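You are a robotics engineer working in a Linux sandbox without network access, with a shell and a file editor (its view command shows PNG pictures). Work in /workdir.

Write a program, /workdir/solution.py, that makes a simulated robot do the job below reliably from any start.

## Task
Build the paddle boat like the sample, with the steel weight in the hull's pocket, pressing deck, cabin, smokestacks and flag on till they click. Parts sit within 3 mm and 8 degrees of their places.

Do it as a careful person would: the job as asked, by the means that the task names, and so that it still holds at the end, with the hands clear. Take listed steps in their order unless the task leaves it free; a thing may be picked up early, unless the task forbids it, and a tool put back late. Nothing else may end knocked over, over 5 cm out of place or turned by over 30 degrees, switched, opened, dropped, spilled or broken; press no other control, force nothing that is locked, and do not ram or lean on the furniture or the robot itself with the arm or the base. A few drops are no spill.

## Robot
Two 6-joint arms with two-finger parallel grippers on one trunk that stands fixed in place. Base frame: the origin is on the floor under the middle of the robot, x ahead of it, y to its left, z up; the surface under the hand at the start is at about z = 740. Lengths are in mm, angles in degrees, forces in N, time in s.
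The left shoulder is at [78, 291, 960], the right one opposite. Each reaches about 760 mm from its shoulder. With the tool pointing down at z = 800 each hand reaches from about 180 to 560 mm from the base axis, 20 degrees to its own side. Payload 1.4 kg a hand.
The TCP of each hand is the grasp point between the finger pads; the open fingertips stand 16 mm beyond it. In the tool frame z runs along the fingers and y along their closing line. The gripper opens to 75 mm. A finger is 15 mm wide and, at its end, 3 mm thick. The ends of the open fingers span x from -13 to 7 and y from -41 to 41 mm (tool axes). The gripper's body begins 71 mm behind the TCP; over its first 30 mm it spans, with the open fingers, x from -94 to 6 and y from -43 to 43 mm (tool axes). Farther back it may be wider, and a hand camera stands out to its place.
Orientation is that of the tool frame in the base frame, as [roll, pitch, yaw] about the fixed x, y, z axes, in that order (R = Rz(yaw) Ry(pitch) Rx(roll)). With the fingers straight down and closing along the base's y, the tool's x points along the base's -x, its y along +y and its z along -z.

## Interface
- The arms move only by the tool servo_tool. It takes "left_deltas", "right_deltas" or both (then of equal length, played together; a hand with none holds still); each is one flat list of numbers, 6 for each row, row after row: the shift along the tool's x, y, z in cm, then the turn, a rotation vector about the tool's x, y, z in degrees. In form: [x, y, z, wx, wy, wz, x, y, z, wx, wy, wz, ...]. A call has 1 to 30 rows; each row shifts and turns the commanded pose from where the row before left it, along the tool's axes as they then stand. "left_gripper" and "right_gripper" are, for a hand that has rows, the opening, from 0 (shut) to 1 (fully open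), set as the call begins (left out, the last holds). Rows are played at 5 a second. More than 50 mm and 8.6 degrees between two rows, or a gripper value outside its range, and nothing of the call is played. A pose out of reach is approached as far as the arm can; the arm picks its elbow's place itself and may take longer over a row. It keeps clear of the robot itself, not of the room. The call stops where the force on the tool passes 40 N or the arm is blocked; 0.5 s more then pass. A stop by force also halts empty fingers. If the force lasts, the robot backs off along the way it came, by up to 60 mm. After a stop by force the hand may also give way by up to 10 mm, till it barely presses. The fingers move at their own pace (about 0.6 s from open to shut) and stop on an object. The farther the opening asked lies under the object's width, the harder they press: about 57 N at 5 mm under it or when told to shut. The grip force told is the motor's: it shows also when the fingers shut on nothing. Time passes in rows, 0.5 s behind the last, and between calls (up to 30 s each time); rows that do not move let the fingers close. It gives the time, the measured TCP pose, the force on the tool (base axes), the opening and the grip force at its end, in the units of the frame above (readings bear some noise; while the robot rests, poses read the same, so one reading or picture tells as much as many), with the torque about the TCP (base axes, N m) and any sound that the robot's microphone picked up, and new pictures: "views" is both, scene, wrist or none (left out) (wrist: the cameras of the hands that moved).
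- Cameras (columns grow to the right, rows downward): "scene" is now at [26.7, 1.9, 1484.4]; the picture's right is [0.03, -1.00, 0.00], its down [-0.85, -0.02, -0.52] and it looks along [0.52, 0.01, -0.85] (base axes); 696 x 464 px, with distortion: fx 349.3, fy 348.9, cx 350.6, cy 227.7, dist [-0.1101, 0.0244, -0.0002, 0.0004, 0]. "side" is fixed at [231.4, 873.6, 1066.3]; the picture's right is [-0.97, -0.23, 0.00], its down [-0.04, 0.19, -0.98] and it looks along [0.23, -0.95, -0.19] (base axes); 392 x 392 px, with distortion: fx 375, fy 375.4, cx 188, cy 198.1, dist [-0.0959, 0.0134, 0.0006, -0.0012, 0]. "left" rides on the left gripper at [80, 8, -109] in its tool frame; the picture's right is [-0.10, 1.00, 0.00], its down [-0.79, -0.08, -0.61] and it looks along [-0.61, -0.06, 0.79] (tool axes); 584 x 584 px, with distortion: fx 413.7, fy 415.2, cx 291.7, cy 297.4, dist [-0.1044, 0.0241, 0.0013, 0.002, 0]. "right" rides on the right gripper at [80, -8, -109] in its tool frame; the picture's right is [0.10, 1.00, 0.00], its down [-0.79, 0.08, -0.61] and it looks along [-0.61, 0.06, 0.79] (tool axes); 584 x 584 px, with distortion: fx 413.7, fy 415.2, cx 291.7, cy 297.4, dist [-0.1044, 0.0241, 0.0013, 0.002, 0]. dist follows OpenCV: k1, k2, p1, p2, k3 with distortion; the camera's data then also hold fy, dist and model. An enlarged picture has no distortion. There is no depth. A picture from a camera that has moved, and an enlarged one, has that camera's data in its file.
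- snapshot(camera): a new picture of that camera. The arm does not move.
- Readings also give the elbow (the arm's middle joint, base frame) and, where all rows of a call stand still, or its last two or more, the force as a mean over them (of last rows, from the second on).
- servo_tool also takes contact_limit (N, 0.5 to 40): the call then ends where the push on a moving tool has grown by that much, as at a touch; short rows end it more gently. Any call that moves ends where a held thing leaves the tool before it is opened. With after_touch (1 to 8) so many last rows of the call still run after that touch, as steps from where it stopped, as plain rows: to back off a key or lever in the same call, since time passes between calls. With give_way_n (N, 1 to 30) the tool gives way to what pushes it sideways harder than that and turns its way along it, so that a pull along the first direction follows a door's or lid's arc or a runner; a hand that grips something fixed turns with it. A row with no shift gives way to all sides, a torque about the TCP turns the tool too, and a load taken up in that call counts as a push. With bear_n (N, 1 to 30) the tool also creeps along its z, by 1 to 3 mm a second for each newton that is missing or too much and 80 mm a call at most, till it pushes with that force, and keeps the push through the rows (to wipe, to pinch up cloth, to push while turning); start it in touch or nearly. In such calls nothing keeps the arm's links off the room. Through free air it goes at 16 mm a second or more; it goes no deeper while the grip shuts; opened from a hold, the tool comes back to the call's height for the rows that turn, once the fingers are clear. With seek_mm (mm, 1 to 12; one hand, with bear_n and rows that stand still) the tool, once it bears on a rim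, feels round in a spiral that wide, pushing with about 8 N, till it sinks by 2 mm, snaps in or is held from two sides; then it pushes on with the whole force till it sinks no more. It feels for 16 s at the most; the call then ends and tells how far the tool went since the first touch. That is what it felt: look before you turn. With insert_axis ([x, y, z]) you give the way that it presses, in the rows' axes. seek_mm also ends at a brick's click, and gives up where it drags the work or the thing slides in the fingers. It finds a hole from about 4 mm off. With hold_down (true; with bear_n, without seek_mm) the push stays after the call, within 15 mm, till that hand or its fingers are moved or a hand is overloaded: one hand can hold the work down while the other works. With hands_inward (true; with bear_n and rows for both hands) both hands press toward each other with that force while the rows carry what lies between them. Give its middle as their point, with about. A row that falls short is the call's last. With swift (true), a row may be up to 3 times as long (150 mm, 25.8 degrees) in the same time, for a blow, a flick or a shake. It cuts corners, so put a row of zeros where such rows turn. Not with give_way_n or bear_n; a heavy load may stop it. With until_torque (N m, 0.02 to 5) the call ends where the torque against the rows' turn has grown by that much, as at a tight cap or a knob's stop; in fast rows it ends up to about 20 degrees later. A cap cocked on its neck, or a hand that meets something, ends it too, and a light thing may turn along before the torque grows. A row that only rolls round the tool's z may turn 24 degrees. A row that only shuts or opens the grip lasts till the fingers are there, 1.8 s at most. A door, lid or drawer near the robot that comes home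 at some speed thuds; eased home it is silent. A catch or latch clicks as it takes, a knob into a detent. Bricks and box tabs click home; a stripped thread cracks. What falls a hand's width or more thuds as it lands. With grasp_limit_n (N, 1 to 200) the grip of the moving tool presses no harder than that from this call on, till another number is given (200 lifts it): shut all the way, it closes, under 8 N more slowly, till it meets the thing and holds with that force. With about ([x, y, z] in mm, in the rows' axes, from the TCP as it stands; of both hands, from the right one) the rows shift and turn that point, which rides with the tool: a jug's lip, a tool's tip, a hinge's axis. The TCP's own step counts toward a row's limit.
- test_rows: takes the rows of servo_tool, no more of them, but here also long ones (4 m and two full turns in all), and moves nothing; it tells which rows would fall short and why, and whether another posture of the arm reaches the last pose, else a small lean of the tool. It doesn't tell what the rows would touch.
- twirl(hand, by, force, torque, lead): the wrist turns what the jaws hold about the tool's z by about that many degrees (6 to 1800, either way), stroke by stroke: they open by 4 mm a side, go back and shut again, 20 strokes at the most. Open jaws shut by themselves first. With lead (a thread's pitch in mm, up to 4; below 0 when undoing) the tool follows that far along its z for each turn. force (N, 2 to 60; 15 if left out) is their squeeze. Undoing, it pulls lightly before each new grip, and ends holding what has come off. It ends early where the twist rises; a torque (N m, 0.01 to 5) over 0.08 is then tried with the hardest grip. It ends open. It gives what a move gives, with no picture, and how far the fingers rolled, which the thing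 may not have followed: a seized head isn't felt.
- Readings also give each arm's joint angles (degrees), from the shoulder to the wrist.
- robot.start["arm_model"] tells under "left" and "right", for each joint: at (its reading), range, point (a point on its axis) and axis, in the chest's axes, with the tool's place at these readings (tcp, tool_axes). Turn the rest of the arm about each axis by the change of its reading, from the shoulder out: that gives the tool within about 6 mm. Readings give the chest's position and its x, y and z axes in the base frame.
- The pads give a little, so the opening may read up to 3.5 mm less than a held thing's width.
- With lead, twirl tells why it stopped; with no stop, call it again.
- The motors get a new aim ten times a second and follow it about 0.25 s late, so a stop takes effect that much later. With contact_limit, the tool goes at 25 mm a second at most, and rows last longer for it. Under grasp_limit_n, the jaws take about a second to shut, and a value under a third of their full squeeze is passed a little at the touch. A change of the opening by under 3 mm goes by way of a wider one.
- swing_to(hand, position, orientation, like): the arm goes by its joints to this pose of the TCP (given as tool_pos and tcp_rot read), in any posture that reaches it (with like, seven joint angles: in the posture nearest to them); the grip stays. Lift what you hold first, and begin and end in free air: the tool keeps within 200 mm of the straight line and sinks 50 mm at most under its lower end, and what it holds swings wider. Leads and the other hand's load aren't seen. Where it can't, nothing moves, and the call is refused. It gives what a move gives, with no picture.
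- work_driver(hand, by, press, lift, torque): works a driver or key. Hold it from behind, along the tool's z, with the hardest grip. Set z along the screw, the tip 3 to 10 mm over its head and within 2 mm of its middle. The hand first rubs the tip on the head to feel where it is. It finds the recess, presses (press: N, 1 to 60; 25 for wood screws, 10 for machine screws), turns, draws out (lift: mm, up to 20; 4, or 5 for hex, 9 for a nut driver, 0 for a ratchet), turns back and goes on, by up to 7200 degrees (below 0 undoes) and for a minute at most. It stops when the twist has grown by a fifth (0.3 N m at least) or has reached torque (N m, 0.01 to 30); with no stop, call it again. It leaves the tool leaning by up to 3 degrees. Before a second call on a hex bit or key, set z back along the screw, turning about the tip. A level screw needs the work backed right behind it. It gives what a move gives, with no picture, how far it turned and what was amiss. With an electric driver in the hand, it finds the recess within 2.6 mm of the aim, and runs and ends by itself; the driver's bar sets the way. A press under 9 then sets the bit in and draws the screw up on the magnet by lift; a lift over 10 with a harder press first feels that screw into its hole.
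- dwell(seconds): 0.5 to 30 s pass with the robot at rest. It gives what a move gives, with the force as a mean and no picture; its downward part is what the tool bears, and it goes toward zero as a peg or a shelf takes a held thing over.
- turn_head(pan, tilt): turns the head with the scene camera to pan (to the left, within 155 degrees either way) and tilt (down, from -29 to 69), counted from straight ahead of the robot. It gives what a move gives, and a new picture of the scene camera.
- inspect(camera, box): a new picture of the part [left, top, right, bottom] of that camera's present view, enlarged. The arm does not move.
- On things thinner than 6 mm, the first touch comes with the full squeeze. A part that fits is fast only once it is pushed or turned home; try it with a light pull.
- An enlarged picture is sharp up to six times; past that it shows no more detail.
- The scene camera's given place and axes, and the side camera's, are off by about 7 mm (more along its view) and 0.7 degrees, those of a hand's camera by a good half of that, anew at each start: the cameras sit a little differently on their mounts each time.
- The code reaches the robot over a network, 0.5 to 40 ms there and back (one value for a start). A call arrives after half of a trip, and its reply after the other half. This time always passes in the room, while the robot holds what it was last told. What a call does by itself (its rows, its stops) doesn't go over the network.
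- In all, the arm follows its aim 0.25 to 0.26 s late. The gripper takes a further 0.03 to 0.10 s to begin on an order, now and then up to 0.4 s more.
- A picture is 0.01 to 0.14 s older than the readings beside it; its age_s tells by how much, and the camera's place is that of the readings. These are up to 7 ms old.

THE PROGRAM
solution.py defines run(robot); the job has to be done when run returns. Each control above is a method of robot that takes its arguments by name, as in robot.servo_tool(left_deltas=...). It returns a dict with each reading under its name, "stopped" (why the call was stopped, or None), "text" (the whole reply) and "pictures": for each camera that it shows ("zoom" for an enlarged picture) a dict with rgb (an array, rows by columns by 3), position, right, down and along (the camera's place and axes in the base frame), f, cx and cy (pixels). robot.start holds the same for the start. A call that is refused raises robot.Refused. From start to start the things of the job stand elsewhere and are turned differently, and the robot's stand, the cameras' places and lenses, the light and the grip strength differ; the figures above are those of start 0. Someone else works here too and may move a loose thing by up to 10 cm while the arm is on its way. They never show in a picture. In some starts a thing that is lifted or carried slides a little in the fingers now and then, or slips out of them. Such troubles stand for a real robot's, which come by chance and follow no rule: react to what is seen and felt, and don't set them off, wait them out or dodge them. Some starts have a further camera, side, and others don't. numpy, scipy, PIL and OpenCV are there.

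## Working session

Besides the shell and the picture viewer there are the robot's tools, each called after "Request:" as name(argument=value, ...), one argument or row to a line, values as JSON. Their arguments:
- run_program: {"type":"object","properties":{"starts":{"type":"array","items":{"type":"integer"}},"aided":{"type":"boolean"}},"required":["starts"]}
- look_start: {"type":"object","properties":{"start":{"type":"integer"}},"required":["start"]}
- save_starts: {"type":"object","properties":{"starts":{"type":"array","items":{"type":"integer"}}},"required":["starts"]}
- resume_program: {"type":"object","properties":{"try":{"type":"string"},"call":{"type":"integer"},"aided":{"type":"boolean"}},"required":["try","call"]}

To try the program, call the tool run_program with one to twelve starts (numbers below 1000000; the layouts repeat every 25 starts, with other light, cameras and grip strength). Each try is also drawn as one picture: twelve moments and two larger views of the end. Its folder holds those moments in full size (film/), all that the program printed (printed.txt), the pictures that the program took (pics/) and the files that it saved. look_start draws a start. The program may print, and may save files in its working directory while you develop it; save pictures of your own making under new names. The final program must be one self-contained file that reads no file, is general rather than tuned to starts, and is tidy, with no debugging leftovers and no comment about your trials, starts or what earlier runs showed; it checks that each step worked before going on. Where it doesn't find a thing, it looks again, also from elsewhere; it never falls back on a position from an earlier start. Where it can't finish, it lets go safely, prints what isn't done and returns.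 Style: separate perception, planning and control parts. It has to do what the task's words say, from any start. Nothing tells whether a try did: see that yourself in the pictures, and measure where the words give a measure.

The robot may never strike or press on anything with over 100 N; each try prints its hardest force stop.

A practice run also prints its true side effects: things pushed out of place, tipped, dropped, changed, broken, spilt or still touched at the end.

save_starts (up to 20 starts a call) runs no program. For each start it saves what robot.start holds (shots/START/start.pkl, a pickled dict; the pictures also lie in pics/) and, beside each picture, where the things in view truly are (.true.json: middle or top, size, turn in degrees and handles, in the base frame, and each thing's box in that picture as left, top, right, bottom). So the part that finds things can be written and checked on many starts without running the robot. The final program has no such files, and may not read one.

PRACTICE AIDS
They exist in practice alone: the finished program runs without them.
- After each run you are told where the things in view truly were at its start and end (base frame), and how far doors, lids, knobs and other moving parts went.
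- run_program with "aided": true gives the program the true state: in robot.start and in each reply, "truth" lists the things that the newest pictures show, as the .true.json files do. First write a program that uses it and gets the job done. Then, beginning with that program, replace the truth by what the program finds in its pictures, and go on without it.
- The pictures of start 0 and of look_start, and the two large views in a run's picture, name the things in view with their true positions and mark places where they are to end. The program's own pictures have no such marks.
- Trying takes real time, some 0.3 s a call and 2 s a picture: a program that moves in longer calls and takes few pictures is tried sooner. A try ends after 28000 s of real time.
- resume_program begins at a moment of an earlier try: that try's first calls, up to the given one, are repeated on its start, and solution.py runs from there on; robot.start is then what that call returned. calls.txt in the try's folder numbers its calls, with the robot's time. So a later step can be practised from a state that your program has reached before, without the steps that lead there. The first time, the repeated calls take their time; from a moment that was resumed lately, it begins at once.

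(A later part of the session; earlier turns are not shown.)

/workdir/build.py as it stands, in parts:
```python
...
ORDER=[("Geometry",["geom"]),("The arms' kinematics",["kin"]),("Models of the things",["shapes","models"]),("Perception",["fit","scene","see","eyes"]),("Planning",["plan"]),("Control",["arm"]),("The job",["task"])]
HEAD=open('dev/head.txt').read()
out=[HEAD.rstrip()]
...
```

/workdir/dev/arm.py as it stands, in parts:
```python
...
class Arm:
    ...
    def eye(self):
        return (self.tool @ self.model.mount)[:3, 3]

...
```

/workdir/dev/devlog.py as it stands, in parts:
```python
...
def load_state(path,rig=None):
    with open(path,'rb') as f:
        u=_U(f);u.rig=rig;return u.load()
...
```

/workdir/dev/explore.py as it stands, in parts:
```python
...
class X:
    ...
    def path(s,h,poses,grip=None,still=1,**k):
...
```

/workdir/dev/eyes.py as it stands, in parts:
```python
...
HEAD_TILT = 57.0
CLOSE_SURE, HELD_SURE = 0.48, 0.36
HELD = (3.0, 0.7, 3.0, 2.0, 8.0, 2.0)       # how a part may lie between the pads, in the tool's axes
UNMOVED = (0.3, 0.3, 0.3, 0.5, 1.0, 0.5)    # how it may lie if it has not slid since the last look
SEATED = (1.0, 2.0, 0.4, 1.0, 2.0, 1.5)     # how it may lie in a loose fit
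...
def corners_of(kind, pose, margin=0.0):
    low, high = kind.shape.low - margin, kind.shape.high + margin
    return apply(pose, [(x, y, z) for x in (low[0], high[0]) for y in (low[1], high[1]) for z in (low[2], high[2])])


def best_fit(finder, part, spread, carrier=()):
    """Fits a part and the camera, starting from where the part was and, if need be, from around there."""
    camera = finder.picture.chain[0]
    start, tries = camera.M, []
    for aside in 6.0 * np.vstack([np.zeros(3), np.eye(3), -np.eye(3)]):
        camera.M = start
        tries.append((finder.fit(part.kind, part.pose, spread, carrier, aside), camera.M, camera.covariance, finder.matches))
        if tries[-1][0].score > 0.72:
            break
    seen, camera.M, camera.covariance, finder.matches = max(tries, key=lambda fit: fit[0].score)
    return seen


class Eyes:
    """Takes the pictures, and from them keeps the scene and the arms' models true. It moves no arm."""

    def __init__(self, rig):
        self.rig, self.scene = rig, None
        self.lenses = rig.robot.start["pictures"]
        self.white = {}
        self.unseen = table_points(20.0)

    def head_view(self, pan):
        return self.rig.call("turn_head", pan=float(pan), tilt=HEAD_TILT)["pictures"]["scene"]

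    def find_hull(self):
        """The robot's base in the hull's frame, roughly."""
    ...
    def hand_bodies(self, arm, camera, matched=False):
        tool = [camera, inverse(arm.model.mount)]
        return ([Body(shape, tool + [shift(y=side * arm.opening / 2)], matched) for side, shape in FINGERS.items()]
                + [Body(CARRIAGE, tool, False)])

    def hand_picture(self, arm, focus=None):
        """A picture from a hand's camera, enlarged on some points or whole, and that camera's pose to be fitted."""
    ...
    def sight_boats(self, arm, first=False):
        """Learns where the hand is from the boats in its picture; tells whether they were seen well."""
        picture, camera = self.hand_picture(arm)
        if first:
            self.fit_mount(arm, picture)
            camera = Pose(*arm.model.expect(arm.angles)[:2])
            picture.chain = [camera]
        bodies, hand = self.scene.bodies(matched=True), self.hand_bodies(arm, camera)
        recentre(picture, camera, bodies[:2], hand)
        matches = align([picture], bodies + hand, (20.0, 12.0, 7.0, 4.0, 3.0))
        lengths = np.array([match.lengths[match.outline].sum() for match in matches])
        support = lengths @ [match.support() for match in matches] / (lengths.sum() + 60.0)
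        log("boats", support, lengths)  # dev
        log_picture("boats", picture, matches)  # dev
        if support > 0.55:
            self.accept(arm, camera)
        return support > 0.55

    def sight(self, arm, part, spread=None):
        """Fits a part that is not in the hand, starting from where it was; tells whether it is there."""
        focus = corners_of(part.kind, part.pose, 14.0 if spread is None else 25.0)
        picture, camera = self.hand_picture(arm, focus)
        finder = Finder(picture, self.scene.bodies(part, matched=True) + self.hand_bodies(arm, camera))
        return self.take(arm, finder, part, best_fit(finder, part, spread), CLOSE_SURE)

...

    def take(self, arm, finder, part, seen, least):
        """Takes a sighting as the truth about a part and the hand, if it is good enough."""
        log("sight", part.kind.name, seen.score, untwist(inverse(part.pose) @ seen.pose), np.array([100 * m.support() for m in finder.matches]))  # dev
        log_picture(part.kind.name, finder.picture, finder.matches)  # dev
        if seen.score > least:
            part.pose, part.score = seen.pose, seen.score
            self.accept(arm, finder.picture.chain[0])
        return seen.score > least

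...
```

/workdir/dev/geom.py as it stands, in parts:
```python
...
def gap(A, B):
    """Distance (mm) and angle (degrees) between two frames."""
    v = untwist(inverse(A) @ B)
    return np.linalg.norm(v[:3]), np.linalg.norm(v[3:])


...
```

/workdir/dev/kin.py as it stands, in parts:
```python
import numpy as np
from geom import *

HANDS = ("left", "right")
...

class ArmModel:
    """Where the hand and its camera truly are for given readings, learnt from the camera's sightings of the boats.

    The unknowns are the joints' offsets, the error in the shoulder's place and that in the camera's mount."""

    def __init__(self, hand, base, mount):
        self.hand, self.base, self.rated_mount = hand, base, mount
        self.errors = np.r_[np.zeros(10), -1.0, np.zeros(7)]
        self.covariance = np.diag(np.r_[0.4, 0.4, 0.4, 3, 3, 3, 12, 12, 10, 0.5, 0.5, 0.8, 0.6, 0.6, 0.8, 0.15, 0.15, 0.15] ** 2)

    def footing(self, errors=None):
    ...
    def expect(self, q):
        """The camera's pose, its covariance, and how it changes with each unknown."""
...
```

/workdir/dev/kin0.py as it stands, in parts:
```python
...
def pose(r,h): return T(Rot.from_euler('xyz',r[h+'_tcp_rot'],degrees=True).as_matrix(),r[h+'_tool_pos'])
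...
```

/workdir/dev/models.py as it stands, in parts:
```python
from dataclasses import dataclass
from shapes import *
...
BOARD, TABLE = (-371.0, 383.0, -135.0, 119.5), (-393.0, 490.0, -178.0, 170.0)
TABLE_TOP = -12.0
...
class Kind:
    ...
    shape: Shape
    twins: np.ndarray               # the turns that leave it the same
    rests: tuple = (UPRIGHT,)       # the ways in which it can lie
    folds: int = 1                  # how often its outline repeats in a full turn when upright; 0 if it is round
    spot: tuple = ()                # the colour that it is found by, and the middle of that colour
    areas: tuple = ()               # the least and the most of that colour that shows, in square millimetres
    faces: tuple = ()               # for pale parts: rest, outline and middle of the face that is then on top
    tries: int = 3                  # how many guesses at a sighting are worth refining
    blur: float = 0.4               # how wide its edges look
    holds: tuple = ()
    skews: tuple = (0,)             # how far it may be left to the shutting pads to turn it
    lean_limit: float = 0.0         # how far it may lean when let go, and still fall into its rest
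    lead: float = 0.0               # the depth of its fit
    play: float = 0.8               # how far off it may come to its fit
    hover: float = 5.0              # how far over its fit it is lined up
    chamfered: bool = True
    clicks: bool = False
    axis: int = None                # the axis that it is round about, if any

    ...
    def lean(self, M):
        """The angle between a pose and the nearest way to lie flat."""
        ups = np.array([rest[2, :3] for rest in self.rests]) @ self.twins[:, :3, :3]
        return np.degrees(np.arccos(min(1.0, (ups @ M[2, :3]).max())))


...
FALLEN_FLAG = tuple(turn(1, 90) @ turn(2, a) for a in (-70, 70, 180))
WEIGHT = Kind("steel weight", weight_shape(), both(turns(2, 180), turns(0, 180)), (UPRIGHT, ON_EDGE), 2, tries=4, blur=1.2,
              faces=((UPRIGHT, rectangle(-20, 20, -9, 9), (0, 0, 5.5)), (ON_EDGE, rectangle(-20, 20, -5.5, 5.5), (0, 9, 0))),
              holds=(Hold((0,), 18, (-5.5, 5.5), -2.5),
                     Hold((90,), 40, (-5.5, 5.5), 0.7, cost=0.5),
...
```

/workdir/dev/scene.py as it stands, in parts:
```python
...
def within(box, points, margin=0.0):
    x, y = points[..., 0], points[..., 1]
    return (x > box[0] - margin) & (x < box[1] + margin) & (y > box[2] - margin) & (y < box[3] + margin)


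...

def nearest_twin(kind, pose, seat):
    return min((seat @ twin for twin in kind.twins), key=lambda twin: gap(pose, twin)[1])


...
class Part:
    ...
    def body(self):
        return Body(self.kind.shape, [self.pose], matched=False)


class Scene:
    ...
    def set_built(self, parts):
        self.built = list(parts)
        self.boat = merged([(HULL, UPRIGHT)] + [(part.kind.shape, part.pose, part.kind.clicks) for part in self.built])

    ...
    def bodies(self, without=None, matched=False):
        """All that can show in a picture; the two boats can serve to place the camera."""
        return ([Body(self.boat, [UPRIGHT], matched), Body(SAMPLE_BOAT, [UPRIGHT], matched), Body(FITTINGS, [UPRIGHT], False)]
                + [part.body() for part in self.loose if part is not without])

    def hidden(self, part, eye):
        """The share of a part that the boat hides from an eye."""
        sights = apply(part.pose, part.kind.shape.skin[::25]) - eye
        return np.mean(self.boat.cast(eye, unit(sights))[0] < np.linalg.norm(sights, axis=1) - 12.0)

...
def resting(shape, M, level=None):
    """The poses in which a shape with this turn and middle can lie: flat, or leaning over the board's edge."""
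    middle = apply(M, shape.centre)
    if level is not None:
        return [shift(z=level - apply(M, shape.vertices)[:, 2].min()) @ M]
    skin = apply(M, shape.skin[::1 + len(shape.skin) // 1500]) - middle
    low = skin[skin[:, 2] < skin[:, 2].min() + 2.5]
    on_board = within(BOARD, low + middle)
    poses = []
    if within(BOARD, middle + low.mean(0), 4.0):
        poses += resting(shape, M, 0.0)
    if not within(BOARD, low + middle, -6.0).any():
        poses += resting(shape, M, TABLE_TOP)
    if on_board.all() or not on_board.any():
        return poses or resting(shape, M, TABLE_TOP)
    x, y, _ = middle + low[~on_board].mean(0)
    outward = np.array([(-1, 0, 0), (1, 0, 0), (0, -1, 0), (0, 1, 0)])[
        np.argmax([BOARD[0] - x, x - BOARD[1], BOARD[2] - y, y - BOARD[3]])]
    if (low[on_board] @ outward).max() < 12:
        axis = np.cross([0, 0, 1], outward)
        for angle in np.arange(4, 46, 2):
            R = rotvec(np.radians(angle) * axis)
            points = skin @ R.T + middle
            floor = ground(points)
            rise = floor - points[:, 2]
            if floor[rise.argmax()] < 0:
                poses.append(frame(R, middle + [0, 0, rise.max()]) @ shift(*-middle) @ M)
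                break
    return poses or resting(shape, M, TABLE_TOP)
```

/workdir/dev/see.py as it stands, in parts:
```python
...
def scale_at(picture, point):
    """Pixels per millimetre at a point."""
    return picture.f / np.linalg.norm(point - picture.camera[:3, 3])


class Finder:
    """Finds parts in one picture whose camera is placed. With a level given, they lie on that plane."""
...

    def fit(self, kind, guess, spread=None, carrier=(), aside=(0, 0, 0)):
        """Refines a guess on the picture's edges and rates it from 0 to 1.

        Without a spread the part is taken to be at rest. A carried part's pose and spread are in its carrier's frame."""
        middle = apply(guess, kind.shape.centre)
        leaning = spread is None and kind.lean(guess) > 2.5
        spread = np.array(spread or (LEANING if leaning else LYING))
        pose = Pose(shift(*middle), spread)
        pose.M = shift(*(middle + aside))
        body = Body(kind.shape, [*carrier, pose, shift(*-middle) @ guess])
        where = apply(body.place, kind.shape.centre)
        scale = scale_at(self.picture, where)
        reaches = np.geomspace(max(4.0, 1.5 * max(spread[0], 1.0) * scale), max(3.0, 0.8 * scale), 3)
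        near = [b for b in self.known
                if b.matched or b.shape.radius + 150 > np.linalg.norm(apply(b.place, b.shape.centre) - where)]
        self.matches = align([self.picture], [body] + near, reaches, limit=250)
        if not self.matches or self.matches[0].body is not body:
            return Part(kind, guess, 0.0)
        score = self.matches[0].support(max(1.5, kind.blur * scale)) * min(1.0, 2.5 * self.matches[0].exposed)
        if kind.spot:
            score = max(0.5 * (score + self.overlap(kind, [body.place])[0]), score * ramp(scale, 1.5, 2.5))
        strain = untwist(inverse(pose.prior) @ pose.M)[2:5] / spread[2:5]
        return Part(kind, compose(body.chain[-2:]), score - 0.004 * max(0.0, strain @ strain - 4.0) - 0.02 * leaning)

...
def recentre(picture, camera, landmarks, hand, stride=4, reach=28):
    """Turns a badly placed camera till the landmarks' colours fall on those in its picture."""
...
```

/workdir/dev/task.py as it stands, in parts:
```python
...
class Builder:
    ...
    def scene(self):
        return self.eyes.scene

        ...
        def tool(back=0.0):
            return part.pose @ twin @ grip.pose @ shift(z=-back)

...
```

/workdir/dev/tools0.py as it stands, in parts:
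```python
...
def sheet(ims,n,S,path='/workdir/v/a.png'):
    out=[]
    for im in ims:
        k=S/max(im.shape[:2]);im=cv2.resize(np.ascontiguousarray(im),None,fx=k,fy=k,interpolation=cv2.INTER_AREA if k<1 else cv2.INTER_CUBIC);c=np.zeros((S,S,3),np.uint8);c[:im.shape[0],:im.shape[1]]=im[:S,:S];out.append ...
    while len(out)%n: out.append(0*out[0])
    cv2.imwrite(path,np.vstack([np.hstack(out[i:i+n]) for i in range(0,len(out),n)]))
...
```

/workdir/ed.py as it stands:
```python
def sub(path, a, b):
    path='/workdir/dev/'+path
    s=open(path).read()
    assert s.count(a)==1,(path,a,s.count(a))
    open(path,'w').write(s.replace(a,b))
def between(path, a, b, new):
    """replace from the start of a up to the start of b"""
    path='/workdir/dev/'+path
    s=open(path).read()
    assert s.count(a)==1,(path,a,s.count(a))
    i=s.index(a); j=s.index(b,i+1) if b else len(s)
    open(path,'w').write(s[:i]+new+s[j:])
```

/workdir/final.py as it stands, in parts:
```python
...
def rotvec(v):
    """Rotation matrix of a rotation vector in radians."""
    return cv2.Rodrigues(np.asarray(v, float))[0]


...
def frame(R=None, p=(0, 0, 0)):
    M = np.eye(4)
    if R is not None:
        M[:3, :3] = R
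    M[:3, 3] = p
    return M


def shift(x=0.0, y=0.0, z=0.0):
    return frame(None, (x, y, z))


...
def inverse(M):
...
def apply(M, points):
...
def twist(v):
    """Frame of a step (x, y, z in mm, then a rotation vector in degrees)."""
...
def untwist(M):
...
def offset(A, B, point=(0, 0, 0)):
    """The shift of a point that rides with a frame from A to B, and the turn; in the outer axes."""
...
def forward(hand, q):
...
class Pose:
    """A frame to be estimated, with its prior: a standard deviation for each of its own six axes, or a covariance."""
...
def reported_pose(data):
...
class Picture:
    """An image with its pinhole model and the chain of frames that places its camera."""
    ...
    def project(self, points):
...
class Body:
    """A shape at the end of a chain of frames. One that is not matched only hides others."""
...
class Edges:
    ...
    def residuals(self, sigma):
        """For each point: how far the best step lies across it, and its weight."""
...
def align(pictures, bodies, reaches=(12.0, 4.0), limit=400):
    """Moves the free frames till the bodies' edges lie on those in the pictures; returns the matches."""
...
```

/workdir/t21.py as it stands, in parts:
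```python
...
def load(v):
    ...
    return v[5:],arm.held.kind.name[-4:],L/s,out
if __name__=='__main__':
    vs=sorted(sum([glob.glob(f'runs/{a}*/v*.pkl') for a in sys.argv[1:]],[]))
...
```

```bash
cd /workdir && cat > /tmp/e1.py <<'E'
import sys;sys.path.insert(0,'/workdir')
from ed import *
between('eyes.py','def best_fit(','class Eyes','''def best_fit(finder, part, spread, carrier=()):
    """Fits a part and the camera, starting from where the part was and, if need be, from around there."""
    kind, camera = part.kind, finder.picture.chain[0]
    starts = [(part.pose, np.zeros(6))]
    if carrier:
        starts += [(part.pose, (0, 0, 0, 0, angle, 0)) for angle in (-15, 15)]
    else:
        starts += [(pose, np.zeros(6)) for pose in propped(kind, part.pose)]
    starts += [(part.pose, aside) for aside in 6.0 * np.vstack([np.eye(3, 6), -np.eye(3, 6)])]
    first, tries = camera.M, []
    for guess, aside in starts:
        camera.M = first
        tries.append((finder.fit(kind, guess, spread, carrier, aside), camera.M, camera.covariance, finder.matches))
        if tries[-1][0].score > kind.plain:
            break
    seen, camera.M, camera.covariance, finder.matches = max(tries, key=lambda fit: fit[0].score)
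    return seen


def outline_support(matches):
    """The share of all the matched outlines that the picture bears out; little outline counts as little support."""
    lengths = np.array([match.lengths[match.outline].sum() for match in matches])
    return lengths @ [match.support() for match in matches] / (lengths.sum() + 60.0)


''')
sub('eyes.py','''        lengths = np.array([match.lengths[match.outline].sum() for match in matches])
        support = lengths @ [match.support() for match in matches] / (lengths.sum() + 60.0)
        log("boats", support, lengths)  # dev
''','''        support = outline_support(matches)
        log("boats", support)  # dev
''')
between('eyes.py','    def sight(self','    def take(','''    def place_camera(self, arm, picture, screens):
        """Fits a hand's camera to the boats, with some bodies in the way; returns the boats as bodies.

        Where they do not show as expected, the arm's model is doubted and they are sought farther off."""
        camera, boats = picture.chain[0], self.scene.bodies(matched=True)[:2]
        start, reaches = camera.M, scale_at(picture, arm.tool[:3, 3]) * np.array([7.0, 4.0, 2.0, 1.0])
        matches = align([picture], boats + screens, reaches[2:], 250)
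        best = (outline_support(matches), camera.M, camera.information, arm.model)
        doubted = arm.model.doubted()
        for by_colour in (False, True):
            if matches and best[0] < 0.65:
                camera.M, camera.information = start, np.linalg.inv(doubted.expect(arm.angles)[1])
                if by_colour:
                    recentre(picture, camera, boats, screens)
                support = outline_support(align([picture], boats + screens, reaches, 250))
                if support > max(best[0] + 0.12, 0.45):
                    best = (support, camera.M, camera.information, doubted)
        log("  placed", best[0], best[3] is doubted, untwist(inverse(start) @ best[1]))  # dev
        support, camera.M, camera.information, arm.model = best
        return self.scene.bodies(matched=support > 0.25)[:2]

    def finder(self, arm, focus, part):
        """A finder for one part, loose or held, in an enlarged picture from a hand's camera."""
        picture, camera = self.hand_picture(arm, focus)
        others = self.scene.bodies(part)[2:] + self.hand_bodies(arm, camera)
        own = Body(part.kind.shape, [camera, inverse(arm.model.mount), part.pose], False) if part is arm.held else part.body()
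        return Finder(picture, self.place_camera(arm, picture, others + [own]) + others)

    def sight(self, arm, part, spread=None):
        """Fits a part that is not in the hand, starting from where it was; tells whether it is there.

        One that the boat hides is taken to be there."""
        finder = self.finder(arm, corners_of(part.kind, part.pose, 14.0 if spread is None else 25.0), part)
        if self.scene.hidden(part, arm.eye) > HIDDEN:
            return self.take(arm, finder, part, Part(part.kind, part.pose, 1.0), CLOSE_SURE)
        return self.take(arm, finder, part, best_fit(finder, part, spread), CLOSE_SURE)

    def sight_held(self, arm, seat):
        """Fits the part in the hand, together with the boat under it; tells whether it is there."""
        part, kind = arm.held, arm.held.kind
        placed = Part(kind, arm.tool @ part.pose)
        finder = self.finder(arm, np.vstack([corners_of(kind, placed.pose, 8.0), corners_of(kind, seat, 24.0)]), part)
        camera = finder.picture.chain[0]
        carrier = [camera, inverse(arm.model.mount)]
        if not part.score:
            return self.take(arm, finder, part, best_fit(finder, part, HELD, carrier), HELD_SURE)
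        if self.scene.hidden(placed, arm.eye, near=1.0) > HIDDEN:
            return self.take(arm, finder, part, part, HELD_SURE)
        seen = finder.fit(kind, part.pose, UNMOVED, carrier)
        if seen.score < part.score - 0.15 or np.any(np.array(gap(seen.pose, part.pose)) > (0.4, 1.2)):
            slid = best_fit(finder, part, HELD, carrier)
            seen = slid if slid.score > seen.score else seen
        return self.take(arm, finder, part, seen, HELD_SURE)

''')
sub('eyes.py','CLOSE_SURE, HELD_SURE = 0.48, 0.36\n','CLOSE_SURE, HELD_SURE = 0.48, 0.36\nHIDDEN = 0.6                                # the hidden share of a part from which on it can\'t be fitted\n')
sub('see.py','aside=(0, 0, 0)):','aside=(0,) * 6):')
sub('see.py','pose.M = shift(*(middle + aside))','pose.M = pose.M @ twist(aside)')
sub('kin.py','''        self.covariance = np.diag(np.r_[0.4, 0.4, 0.4, 3, 3, 3, 12, 12, 10, 0.5, 0.5, 0.8, 0.6, 0.6, 0.8, 0.15, 0.15, 0.15] ** 2)
''','''        self.covariance = np.diag(MODEL_SPREAD ** 2)

    def doubted(self):
        """The same model, but far less sure of itself."""
        model = copy(self)
        model.covariance = self.covariance + np.diag(np.r_[0.3 * MODEL_SPREAD[:12], np.zeros(6)] ** 2)
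        return model
''')
sub('kin.py','class ArmModel:','''MODEL_SPREAD = np.array([0.4, 0.4, 0.4, 3, 3, 3, 12, 12, 10, 0.5, 0.5, 0.8, 0.6, 0.6, 0.8, 0.15, 0.15, 0.15])


class ArmModel:''')
sub('kin.py','import numpy as np\n','import numpy as np\nfrom copy import copy\n')
sub('head.txt','from dataclasses','from copy import copy\nfrom dataclasses')
sub('models.py','''    blur: float = 0.4               # how wide its edges look
''','''    blur: float = 0.4               # how wide its edges look
    plain: float = 0.72             # the score of a fit from which on no better one is sought
''')
sub('models.py','tries=4, blur=1.2,\n              faces=','tries=4,\n              blur=1.2, plain=0.93,\n              faces=')
between('scene.py','    x, y, _ = middle + low[~on_board].mean(0)','    if (low[on_board] @ outward)','''    outward = off_board(middle + low[~on_board].mean(0))
''')
sub('scene.py','def nearest_twin(','''def off_board(point):
    """The direction that leads off the board at the edge nearest to a point."""
    x, y, _ = point
    return np.array([(-1, 0, 0), (1, 0, 0), (0, -1, 0), (0, 1, 0)])[np.argmax([BOARD[0] - x, x - BOARD[1], BOARD[2] - y, y - BOARD[3]])]


def nearest_twin(''')
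open('/workdir/dev/scene.py','a').write('''

def propped(kind, M):
    """Other poses in which a part that reaches over the board's edge could lean on it."""
    points = apply(M, kind.shape.vertices)
    if within(BOARD, points).all() or not within(BOARD, points, 12.0).any():
        return []
    outward = off_board(points.mean(0))
    foot = points[np.argmax(points @ (outward - [0, 0, 0.5]))]
    return [shift(*foot[:2], TABLE_TOP) @ frame(rotvec(np.radians(angle) * np.cross([0, 0, 1], outward))) @ shift(*-foot) @ M
            for angle in ((-10, 10) if kind.lean(M) > 5.0 else (12, 24))]
''')
sub('scene.py','''    def hidden(self, part, eye):
        """The share of a part that the boat hides from an eye."""''','''    def hidden(self, part, eye, near=12.0):
        """The share of a part that the boat hides from an eye, but for what lies nearer to it than so far."""''')
sub('scene.py','axis=1) - 12.0)','axis=1) - near)')
E
python /tmp/e1.py && sed -i 's/, near=1.0) > HIDDEN/) > HIDDEN/' dev/eyes.py && python - <<'E'
import sys;sys.path.insert(0,'/workdir')
from ed import *
sub('scene.py','''    def hidden(self, part, eye, near=12.0):
        """The share of a part that the boat hides from an eye, but for what lies nearer to it than so far."""''','''    def hidden(self, part, eye):
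        """The share of a part that the boat hides from an eye."""''')
sub('scene.py','axis=1) - near)','axis=1) - 12.0)')
E
cat > t22.py <<'E'
# replay sightings offline: run/vNNN
import sys,glob,time;sys.path.insert(0,'/workdir/dev')
from task import *
import eyes as E_,devlog
from tools0 import sheet
ims=[]
def lp(tag,picture,matches,rot=True):
    im=np.ascontiguousarray(picture.rgb[...,::-1]).copy()
    for m in matches:
        u=picture.project(apply(m.body.place,m.points)); w=m.residuals(1.5)[1]
        for p,ww in zip(u,w): cv2.circle(im,tuple(int(v) for v in np.round(p*16)),18,(0,200,0) if ww>.1 else (255,0,255),-1,cv2.LINE_AA,4)
    ims.append(im[::-1,::-1].copy())
E_.log_picture=lp
def replay(v,first=None):
    d=load_state(v);sc=d['scene'];sc.set_built(sc.built);arm=d['arm']
    e=Eyes.__new__(Eyes);e.scene=sc;e.white=d['white']
    e.hand_picture=lambda arm,focus=None:(Picture(d['data'],[d['camera']],d['white'][arm.hand]),d['camera'])
    t=time.time()
    if arm.held is not None:
        if first: arm.held.score=0
        e.sight_held(arm,np.eye(4))
    else:
        part=min(sc.loose,key=lambda p:np.linalg.norm(p.middle-arm.tool[:3,3]));e.sight(arm,part);print('   lean',part.kind.lean(part.pose),part.middle)
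    print('   t %.1f'%(time.time()-t))
if __name__=='__main__':
    run=None
    for a in sys.argv[1:]:
        if '_' in a: run=a;continue
        print(run,a);replay(glob.glob('runs/%s*/v%03d.pkl'%(run,int(a.rstrip('f'))))[0],a.endswith('f'))
    sheet(ims,3 if len(ims)>4 else 2,400 if len(ims)>4 else 500)
E
python t22.py 024_start111 28 30 024_start112 37 024_start119 65 73 024_start117 278
```

```text
024_start111 28
  0     0   placed 0.00 False [0. 0. 0. 0. 0. 0.]
  0     0 sight steel weight 0.98 [ -3.     0.55   5.19   0.28 -18.88   5.34] [84.26]
  0     0   camera [ 0.2  -0.14  0.49  0.05 -0.03 -0.04]
   lean 18.881837261210073 [-137.76 -153.32   -1.28]
   t 0.1
024_start111 30
  0     0   placed 0.00 False [-0.09  0.09 -0.12 -0.02 -0.02 -0.  ]
  0     0 sight steel weight 0.96 [  0.4    2.31   4.99   0.16 -17.88   8.93] [86.42]
  0     0   camera [-0.29 -0.37 -0.02  0.01 -0.02 -0.03]
   lean 18.12899917022819 [-137.25 -154.23   -1.25]
   t 0.0
024_start112 37
  0     0   placed 0.90 True [ -4.38   5.8  -16.36   0.98  -3.56  -0.86]
  0     0 sight steel weight 1.00 [ 0.76 -0.32 -2.7   0.73 -2.86 -0.41] [87.16 95.66]
  0     0   camera [ -4.41   5.83 -16.35   0.99  -3.55  -0.86]
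   t 0.6
024_start119 65
  0     0   placed 0.87 True [ 0.96  2.62 -4.37 -1.53 -0.37 -0.74]
  0     0 sight steel weight 0.90 [0. 0. 0. 0. 0. 0.] []
  0     0   camera [ 1.34  2.46 -4.13 -1.39 -0.3  -0.5 ]
   t 0.1
024_start119 73
  0     0   placed 0.88 True [  3.98 -10.2  -10.26   0.28   0.06  -0.02]
  0     0 sight steel weight 0.66 [0.02 0.01 0.03 0.08 0.   0.  ] [87.11 91.3 ]
  0     0   camera [  4.27  -9.03 -10.13   0.15   0.09  -0.03]
   t 0.2
024_start117 278
  0     0   placed 0.53 True [ 0.6   2.77 -8.05  0.87 -0.47 -0.17]
  0     0 sight steel weight 1.00 [-0.01  0.06  0.11 -1.09 -0.06  0.01] [99.69 53.61]
  0     0   camera [ 0.52  2.56 -8.12  0.88 -0.43 -0.14]
   t 0.2
```

View /workdir/v/a.png

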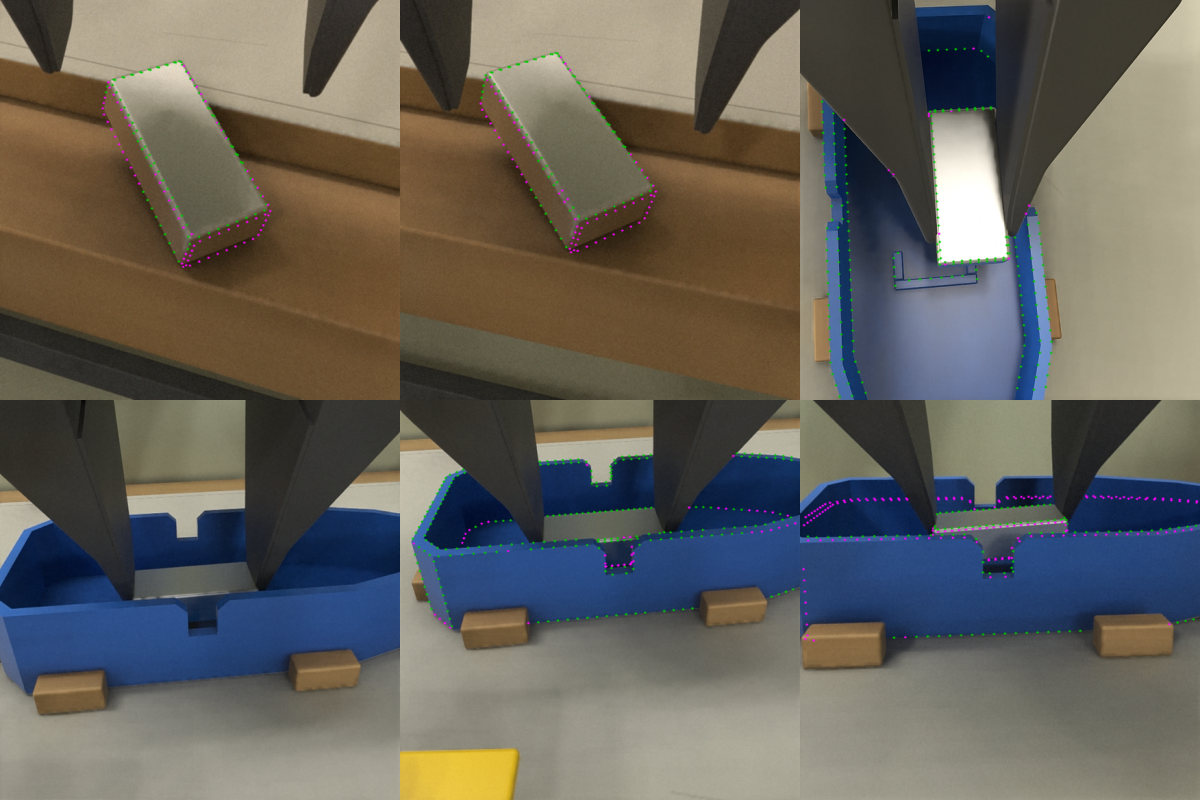

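```bash
cd /workdir && python - <<'E'
import sys,glob;sys.path.insert(0,'dev')
from task import *
for r,ns in (('024_start112',(32,37,42,46,50)),('024_start119',(43,47)),('024_start124',(43,)),('024_start103',(45,))):
  for n in ns:
    d=load_state(f'runs/{r}/v{n:03d}.pkl');a=d['arm'];print(r,n,a.q,a.command-a.q,a.force,d['data'].get('age_s'),a.tool[:3,3])
E
sed -n 33,42p runs/024_start112/calls.txt | cut -c1-200; grep -e "^ 3[5-9] " -e "^ 4[0-1] " runs/024_start112/log.txt | cut -c1-200
```

```text
024_start112 32 [-8.4 46.5 83.8 57.4 82.1  0.2] [-0.2  0.   0.3 -0.3 -0.3 -0.5] [ 1.7 -0.2  0.1] 0.018 [-272.4 -154.7   46.2]
024_start112 37 [ 12.5  81.1  24.9  72.2  65.4 100.9] [ 0.3 -1.   1.  -1.  -0.8  0.5] [ 7.3 -0.9 -1.9] 0.038 [-19.6  -4.1  33.8]
024_start112 42 [13.1 71.2 44.5 55.7 68.4 98.5] [ 0.1  0.2 -0.2 -0.3 -0.9 -0.1] [ 0.2 -0.1  1.3] 0.023 [-17.4   1.8  34.4]
024_start112 46 [ 13.8  70.4  45.5  55.2  70.5 101.3] [ 0.2  0.7 -0.1 -0.2 -0.6  0.5] [-0.3  0.1  0.8] 0.047 [-17.3   1.7  34.1]
024_start112 50 [ 13.4  80.7  27.5  67.8  67.2 101.5] [ 0.2  0.6  1.2  1.  -1.  -0.3] [-0.8  0.7  2.2] 0.023 [-11.7  -0.5  23.4]
024_start119 43 [23.4 69.2 38.1 53.9 98.2 21.9] [-0.1 -0.8  1.6 -1.5  0.6  0.3] [ 4.6 -1.4  0. ] 0.056 [-19.1  -4.8  51.7]
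024_start119 47 [23.1 62.6 56.6 35.9 96.6 21.7] [-0.  -1.6  0.1 -0.9  0.   0.1] [ 1.3 -1.6 -1.8] 0.046 [-18.3  -4.9  31.9]
024_start124 43 [ 22.8  55.   71.4  37.7  64.8 -64.5] [ 0.1  1.2 -0.5  2.1 -1.7 -0. ] [-6.   2.   1.9] 0.105 [-17.9  -3.2  22.4]
024_start103 45 [ 31.6  56.6  66.9  52.6  84.  -56.2] [ 0.1  0.9 -0.4  1.  -1.9  0. ] [-5.3 -4.9  1.2] 0.039 [-22.5  -3.5  22.7]
33 63.7 s servo_tool
34 64.6 s servo_tool
35 66.1 s servo_tool
36 72.2 s servo_tool
37 72.2 s inspect
38 74.3 s servo_tool
39 75.2 s servo_tool
40 76.1 s servo_tool
41 77.0 s servo_tool
42 77.0 s inspect
 37    72 sight steel weight 0.98 [ 0.6  0.6 -1.9  0.1 -1.   2.2] [68.3  9.1]
 37    72   camera [-0.5 -1.2 -0.5  0.   0.   0.1]
 38    74     nudge [ 0.5  6.4  4.   1.5  0.5 -0.1] [ 0.4  0.1 -2.5  0.3  1.1 -0.6]
 39    75     nudged [   0.  -39.    0. -163.   37.    0.] [  -3.  -18.  -70. -113.   88.    0.]
 39    75     nudge [ 1.2 -0.9 -0.5 -0.1  0.  -0.2] [ 0.2 -0.8 -0.1 -0.8  0.1 -0.2]
 40    76     nudged [  0.  22.   0.   0. -64. -20.] [  5.   7.  18.  -9.  -9. -10.]
 40    76     nudge [ 1.  -0.6  0.2 -0.2 -0.  -0.1] [ 0.1  0.8 -0.2 -0.2 -0.9 -0.5]
 41    77     nudged [  0.   0.   0.   0. -46.   0.] [ -3.   4.  -6.  11. -44.  -1.]
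 41    77     nudge [ 0.1  0.1 -0.3 -0.   0.3 -0. ] [ 0.1  0.2 -0.2 -0.3 -0.9 -0.1]
 41    77   settle 3 [ 0.1  0.1 -0.3 -0.   0.3 -0. ]
```

```bash
cd /workdir && python - <<'E'
import sys,glob;sys.path.insert(0,'dev')
from task import *
for r,ns in (('024_start112',(14,16,19,32,37,42,46,50,52,60)),):
  for n in ns:
    d=load_state(f'runs/{r}/v{n:03d}.pkl');a=d['arm'];sc=d['scene'];sc.set_built(sc.built)
    cam=Pose(d['camera'].M,[15,15,15,3,3,3]);pic=Picture(d['data'],[cam],d['white'][a.hand])
    hand=Eyes.hand_bodies(None,a,cam)
    if a.held is not None: hand.append(Body(a.held.kind.shape,[cam,inverse(a.model.mount),a.held.pose],False))
    B=sc.bodies(matched=True)[:2];s=scale_at(pic,a.tool[:3,3])
    if n==32: continue
    recentre(pic,cam,B,hand);ms=align([pic],B+hand,s*np.array([7,4,2,1,1]))
    nominal=sc.base@forward(a.hand,a.q);true=cam.M@inverse(a.model.mount)
    print(n,a.q,'%.2f'%outline_support(ms),'true-nominal',offset(nominal,true),'true-model',offset(a.model.tool(a.angles),true),true[:3,3],np.sqrt(np.diag(cam.covariance)))
E
```

```text
14 [ 27.1  49.7  58.9  51.7  90.2 -28.4] 0.79 true-nominal [ 5.4 -5.5  3.9  1.2 -1.4  2.5] true-model [ 7.6 -5.4  1.2  1.1 -1.7  2.3] [-24.2 -51.5 122. ] [0.8 0.8 0.3 0.2 0.2 0.2]
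16 [18.9 53.5 65.3 44.2 87.4 81.8] 0.90 true-nominal [ 7.  -1.2  5.3  1.9 -1.5  1.9] true-model [-0.2 -0.2 -0.2  0.3 -0.5 -0.2] [-16.1 -23.6  75.1] [1.1 1.2 0.3 0.3 0.3 0.1]
19 [ 31.1  40.7  96.8  10.7  93.1 -87.7] 0.87 true-nominal [ 3.  -5.4  6.7  1.2 -2.2  2.2] true-model [-1.  -1.1  1.  -0.1 -0.2  0.1] [-17.1 -44.3  71. ] [0.5 0.5 0.3 0.2 0.1 0.2]
37 [ 12.5  81.1  24.9  72.2  65.4 100.9] 0.91 true-nominal [ 4.4 13.2 19.4  4.9 -1.1  2.2] true-model [ 1.6 12.5 17.3  3.8 -1.2 -0. ] [-18.    8.4  51.2] [0.7 1.4 0.3 0.4 0.2 0.1]
42 [13.1 71.2 44.5 55.7 68.4 98.5] 0.92 true-nominal [ 2.5 -0.5  2.6  1.5 -0.1  2.2] true-model [-1.6 -1.2 -1.   0.5  0.1 -0.1] [-19.4   0.5  33.5] [0.9 1.4 0.3 0.5 0.3 0.1]
46 [ 13.8  70.4  45.5  55.2  70.5 101.3] 0.88 true-nominal [ 2.4 -0.2  2.9  1.9 -0.5  2.2] true-model [-1.  -0.3 -0.4  0.7 -0.2 -0. ] [-17.5   2.   33.9] [1.2 1.3 0.3 0.5 0.4 0.2]
50 [ 13.4  80.7  27.5  67.8  67.2 101.5] 0.74 true-nominal [ 1.  -1.5  1.4  4.  -0.1  2.4] true-model [-4.7 -0.5 -0.7  2.8  0.   0.5] [-15.9  -0.9  22.8] [0.9 1.2 0.3 0.5 0.4 0.2]
52 [ 13.   82.1  24.8  69.   66.9 101.3] 0.75 true-nominal [ 3.4 -4.   1.4  3.8 -0.1  2.1] true-model [-1.7 -3.2 -0.7  2.7  0.   0. ] [-16.2  -0.8  22.7] [0.8 1.2 0.2 0.4 0.3 0.1]
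60 [ 12.9  84.1  21.   70.6  66.7 101.8] 0.88 true-nominal [ 3.1  1.   6.9  2.2 -0.4  2.1] true-model [-1.6  1.9  4.7  1.1 -0.3  0.1] [-16.1   6.7  27.1] [0.5 1.3 0.3 0.5 0.2 0.1]
```

```bash
cd /workdir && python - <<'E'
import sys,glob;sys.path.insert(0,'dev')
from task import *
for r,ns in (('024_start112',(14,16,19,32,37,42,46,50,52,60)),('024_start119',(43,47,57,65,73))):
  for n in ns:
    d=load_state(f'runs/{r}/v{n:03d}.pkl');a=d['arm']
    print(n,(inverse(forward(a.hand,a.q))@reported_pose(d['data']))[:3,3],{k:v for k,v in d['data'].items() if k in('age_s',)},a.slack)
E
ls runs/024_start112 runs/024_start112/film | head -80 | tr '\n' ' '
```

```text
14 [  80.3    8.  -109.8] {'age_s': 0.031} [ 0.2  0.  -0.  -0.   0.1 -0.1]
16 [  79.7    8.1 -110. ] {'age_s': 0.023} [-0.2  0.   0.  -0.  -0.1  0.1]
19 [  80.3    7.6 -109.7] {'age_s': 0.028} [ 0.2  0.   0.  -0.   0.1 -0.1]
32 [  80.3    8.1 -109.9] {'age_s': 0.018} [-0.2 -0.   0.  -0.  -0.1 -0.1]
37 [  79.9    8.1 -109.5] {'age_s': 0.038} [ 0.2  0.  -0.   0.  -0.1  0.1]
42 [  80.1    7.9 -109.9] {'age_s': 0.023} [ 0.1  0.  -0.   0.  -0.1 -0.1]
46 [  79.7    7.7 -110. ] {'age_s': 0.047} [ 0.1  0.  -0.   0.  -0.1  0.1]
50 [  79.8    8.1 -109.8] {'age_s': 0.023} [-0.2  0.  -0.   0.  -0.1  0.1]
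52 [  79.8    8.  -109.7] {'age_s': 0.045} [-0.2  0.  -0.   0.  -0.1 -0.1]
60 [  79.6    8.2 -109.2] {'age_s': 0.038} [-0.2  0.  -0.   0.  -0.1 -0. ]
43 [  79.6    7.8 -109.2] {'age_s': 0.056} [-0.2  0.  -0.   0.   0.1  0.1]
47 [  79.9    7.7 -109.2] {'age_s': 0.046} [-0.2 -0.  -0.   0.  -0.1  0. ]
57 [  79.8    7.5 -109.1] {'age_s': 0.035} [ 0.  -0.   0.  -0.   0.1 -0. ]
65 [  80.1    8.  -109.1] {'age_s': 0.028} [-0.  0. -0.  0.  0. -0.]
73 [  80.3    7.9 -108.9] {'age_s': 0.026} [-0.2 -0.   0.  -0.   0.1  0. ]
runs/024_start112: c027.pkl calls.txt film film.png log.txt o012_survey.jpg o014_boats.jpg o014_mount.jpg o016_boats.jpg o019_boats.jpg o022_boats.jpg o022_mount.jpg o025_boats.jpg o027_boats.jpg o030_steel_weight.jpg o032_steel_weight.jpg o037_steel_weight.jpg o042_steel_weight.jpg o046_steel_weight.jpg o050_steel_weight.jpg o052_steel_weight.jpg o060_steel_weight.jpg pics printed.txt solution.py v014.pkl v016.pkl v019.pkl v022.pkl v025.pkl v027.pkl v030.pkl v032.pkl v037.pkl v042.pkl v046.pkl v050.pkl v052.pkl v060.pkl  runs/024_start112/film: 00_0s.png 01_7s.png 02_9s.png 03_21s.png 04_34s.png 05_51s.png 06_57s.png 07_72s.png 08_86s.png 09_97s.png 10_103s.png 11_110s.png 
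```

View /workdir/runs/024_start112/film/07_72s.png

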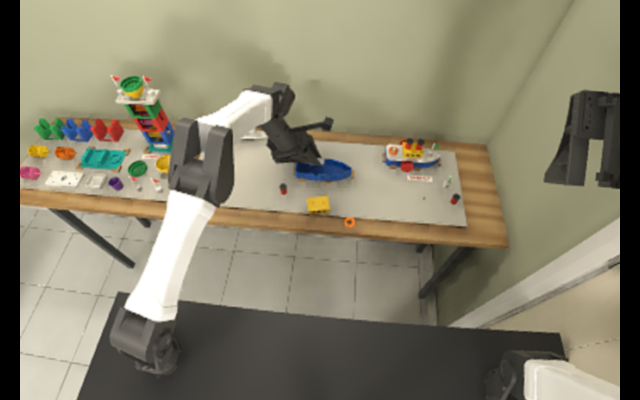

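```bash
cd /workdir && python - <<'E'
import pickle,glob
d=pickle.load(open(sorted(glob.glob('shots/*/start.pkl'))[0],'rb'))
for j in d['arm_model']['left']['joints'] if 'joints' in d['arm_model']['left'] else d['arm_model']['left']: print(j)
E
```

```text
at
range
point
axis
slides
tcp
tool_axes
```

```bash
cd /workdir && python - <<'E'
import pickle,glob
d=pickle.load(open(sorted(glob.glob('shots/*/start.pkl'))[0],'rb'))
print(d['arm_model']['left']['range'],d['arm_model']['left']['at'])
E
cat > t23.py <<'E'
# camera surprise vs elbow angle, over all held/boat views
import sys,glob;sys.path.insert(0,'/workdir/dev')
from task import *
from multiprocessing import Pool
def job(v):
    d=load_state(v);a=d['arm'];sc=d['scene'];sc.set_built(sc.built)
    if a.q[2]>50 or a.held is None: return
    cam=Pose(d['camera'].M,[8,8,8,2,2,2]);pic=Picture(d['data'],[cam],d['white'][a.hand])
    hand=Eyes.hand_bodies(None,a,cam)+[Body(a.held.kind.shape,[cam,inverse(a.model.mount),a.held.pose],False)]
    B=sc.bodies(matched=True)[:2];s=scale_at(pic,a.tool[:3,3]);best=(0,cam.M);st=cam.M
    for rc in (0,1):
        cam.M=st
        if rc: recentre(pic,cam,B,hand)
        ms=align([pic],B+hand,s*np.array([7,4,2,1,1]),250);best=max(best,(outline_support(ms),cam.M),key=lambda x:x[0])
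    true=best[1]@inverse(a.model.mount)
    return v[9:],a.held.kind.name[-4:],a.q[1:4],(a.command-a.q)[1:4],'%.2f'%best[0],offset(sc.base@forward(a.hand,a.q),true)[:4]
if __name__=='__main__':
    vs=sorted(sum([glob.glob(f'runs/{a}*/v*.pkl') for a in sys.argv[1:]],[]))
    with Pool(2) as p:
        for r in p.map(job,vs):
            if r: print(*r)
E
OMP_NUM_THREADS=1 python t23.py 024_start117 024_start119 022_start79 | sed -e 's/  */ /g' | awk 'NR%2==0' | head -50
```

```text
[[-148.0, 173.0], [-88.0, 118.0], [0.0, 0.0], [2.0, 175.0], [-88.0, 88.0], [2.0, 178.0], [-118.0, 118.0]] [28.15, 10.18, 0.0, 95.55, 73.67, 89.56, 27.82]
start79/v047.pkl ight [72.3 34.4 55.6] [ 0.7 -0.8 0.2] 0.80 [-0.5 9.2 -1.5 -0.4]
start79/v060.pkl ight [74.6 31. 56.9] [ 0.1 0.9 -0.5] 0.83 [-1.5 10.4 -1. -0.4]
start79/v063.pkl ight [71. 38.3 51.5] [-0.3 -0.2 -0.1] 0.82 [-2.1 10. -1.9 -0.5]
start79/v079.pkl axle [61.9 49.1 45.7] [0.2 0.1 0. ] 0.91 [-1.3 9.3 -1.7 -0.5]
start79/v110.pkl deck [73.5 29.6 71.4] [ 1. -0.9 -0.4] 0.00 [-3. 11.6 -1.5 -0.8]
start79/v127.pkl deck [75.1 29.2 70.2] [-0.3 -0.6 0.3] 0.00 [-2.3 11.8 -2.2 -0.8]
start79/v136.pkl deck [74.3 33. 67.2] [ 0.1 -0.2 -0.1] 0.22 [-3.5 12.5 -4.5 -0.9]
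start79/v174.pkl abin [61.6 46.4 47.8] [ 1. -0.8 0.6] 0.83 [-1.4 9.5 -2.2 -0.6]
start79/v179.pkl abin [62.5 48.3 45.7] [ 1.4 -1.3 1.9] 0.84 [-2.2 10.3 -2.3 -0.7]
start79/v228.pkl tack [66.6 37.8 39.2] [-1. 0.8 -1. ] 0.60 [ 6.3 9.1 -3.5 -1.2]
start79/v233.pkl tack [65.9 42.4 34.8] [-0.2 0.3 -0.2] 0.55 [ 6.2 9.5 -3.1 -1.3]
start79/v277.pkl flag [66.8 40.3 45.1] [ 0.2 0.6 -0.4] 0.66 [ 3.6 7.4 -1.6 -1.2]
start79/v294.pkl flag [68.1 39.8 43.4] [ 0.9 -0.1 0.3] 0.72 [ 5.9 9.1 -1.8 -1.3]
start79/v299.pkl flag [68. 43.4 40. ] [-0.1 0.3 -0.3] 0.70 [ 6.1 9.6 -2.2 -1.6]
start117/v273.pkl ight [71.8 37.9 35.9] [ 0.8 -0.1 -0.5] 0.90 [ 6. -4. -4.4 -8.5]
start117/v285.pkl ight [72.3 40.5 31.9] [1.3 1. 0.3] 0.78 [ 6. -5. -3.7 -8.2]
start117/v303.pkl ight [68.2 42.4 55. ] [ 0.4 -0. -0.3] 0.45 [ 1.9 -16.5 4.7 -0.1]
start117/v329.pkl ight [73.6 30.5 63.7] [ 0.2 0.6 -0.7] 0.67 [ 5.2 -4.2 -1.7 0. ]
start117/v375.pkl ight [71.9 37.7 35.6] [ 0.1 1.7 -1.6] 0.91 [ 4. -2.3 -2. 0.2]
start117/v409.pkl ight [71.6 38.5 35.2] [ 0.3 1. -1.3] 0.90 [ 7.1 -5.2 -2.5 0.2]
start117/v441.pkl ight [71.9 37.9 35.4] [ 0.7 -0.1 -0.7] 0.89 [ 6.2 -4.1 -2.2 0.1]
start119/v043.pkl ight [69.2 38.1 53.9] [-0.8 1.6 -1.5] 0.86 [ 6.8 -0.8 5.1 4.4]
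start119/v055.pkl ight [75.9 30.6 56. ] [-0.1 1.7 -0.9] 0.80 [5.1 1. 8.4 5.1]
start119/v065.pkl ight [79.2 24.9 59.4] [-0.1 2.2 -1. ] 0.88 [ 6. 0.4 12.7 6. ]
```

```bash
cd /workdir && sed -i 's/if a.q\[2\]>50 or a.held is None: return/if a.held is None: return/; s/return v\[9:\],/return v[14:],a.force,/' t23.py && OMP_NUM_THREADS=1 python t23.py 024_start119 024_start112 | sed -e 's/  */ /g' | head -50; python t22.py 024_start119 43 47 55 024_start117 273 375 024_start112 42 >/dev/null
```

```text
112/v037.pkl [ 7.3 -0.9 -1.9] ight [81.1 24.9 72.2] [-1. 1. -1.] 0.91 [ 4.5 13.2 19.4 4.8]
112/v042.pkl [ 0.2 -0.1 1.3] ight [71.2 44.5 55.7] [ 0.2 -0.2 -0.3] 0.92 [ 2.5 -0.5 2.7 1.5]
112/v046.pkl [-0.3 0.1 0.8] ight [70.4 45.5 55.2] [ 0.7 -0.1 -0.2] 0.88 [ 2.4 -0. 3.1 1.2]
112/v050.pkl [-0.8 0.7 2.2] ight [80.7 27.5 67.8] [0.6 1.2 1. ] 0.75 [ 1. -1.5 1.5 3.7]
112/v052.pkl [ 0.1 -1.5 1.5] ight [82.1 24.8 69. ] [0.6 0.5 0.1] 0.87 [ 3.3 -4. 1.9 1.2]
112/v060.pkl [-7.1 1.7 3.6] ight [84.1 21. 70.6] [-0. 1.8 -1.8] 0.89 [3.1 1. 6.9 2.2]
119/v043.pkl [ 4.6 -1.4 0. ] ight [69.2 38.1 53.9] [-0.8 1.6 -1.5] 0.86 [ 6.8 -0.8 5.1 4.4]
119/v047.pkl [ 1.3 -1.6 -1.8] ight [62.6 56.6 35.9] [-1.6 0.1 -0.9] 0.83 [7.2 1.3 7.3 4.4]
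119/v049.pkl [ 8.5 -3.7 -2.6] ight [62.2 56.7 36.3] [-1.3 -0.1 0.1] 0.88 [7.4 1.3 7.3 4.4]
119/v053.pkl [-3.7 0.8 1. ] ight [71.3 39.5 50.4] [1.1 0.4 2.6] 0.86 [7.5 1. 6.1 4.6]
119/v055.pkl [0.7 0.1 0.4] ight [75.9 30.6 56. ] [-0.1 1.7 -0.9] 0.80 [5.1 1. 8.4 5.1]
119/v057.pkl [ 0.7 -0.1 3.5] ight [75.3 31.3 55.2] [ 1.9 -0.2 0.5] 0.86 [ 5.2 -1.6 5.3 4.6]
119/v065.pkl [-5.6 1.8 3.4] ight [79.2 24.9 59.4] [-0.1 2.2 -1. ] 0.88 [ 6. 0.4 12.7 6. ]
119/v073.pkl [-6. 2.1 5.6] ight [79.5 21.7 60.5] [1.9 0.7 0.5] 0.88 [ 1.7 -12.4 3.1 4.5]
```

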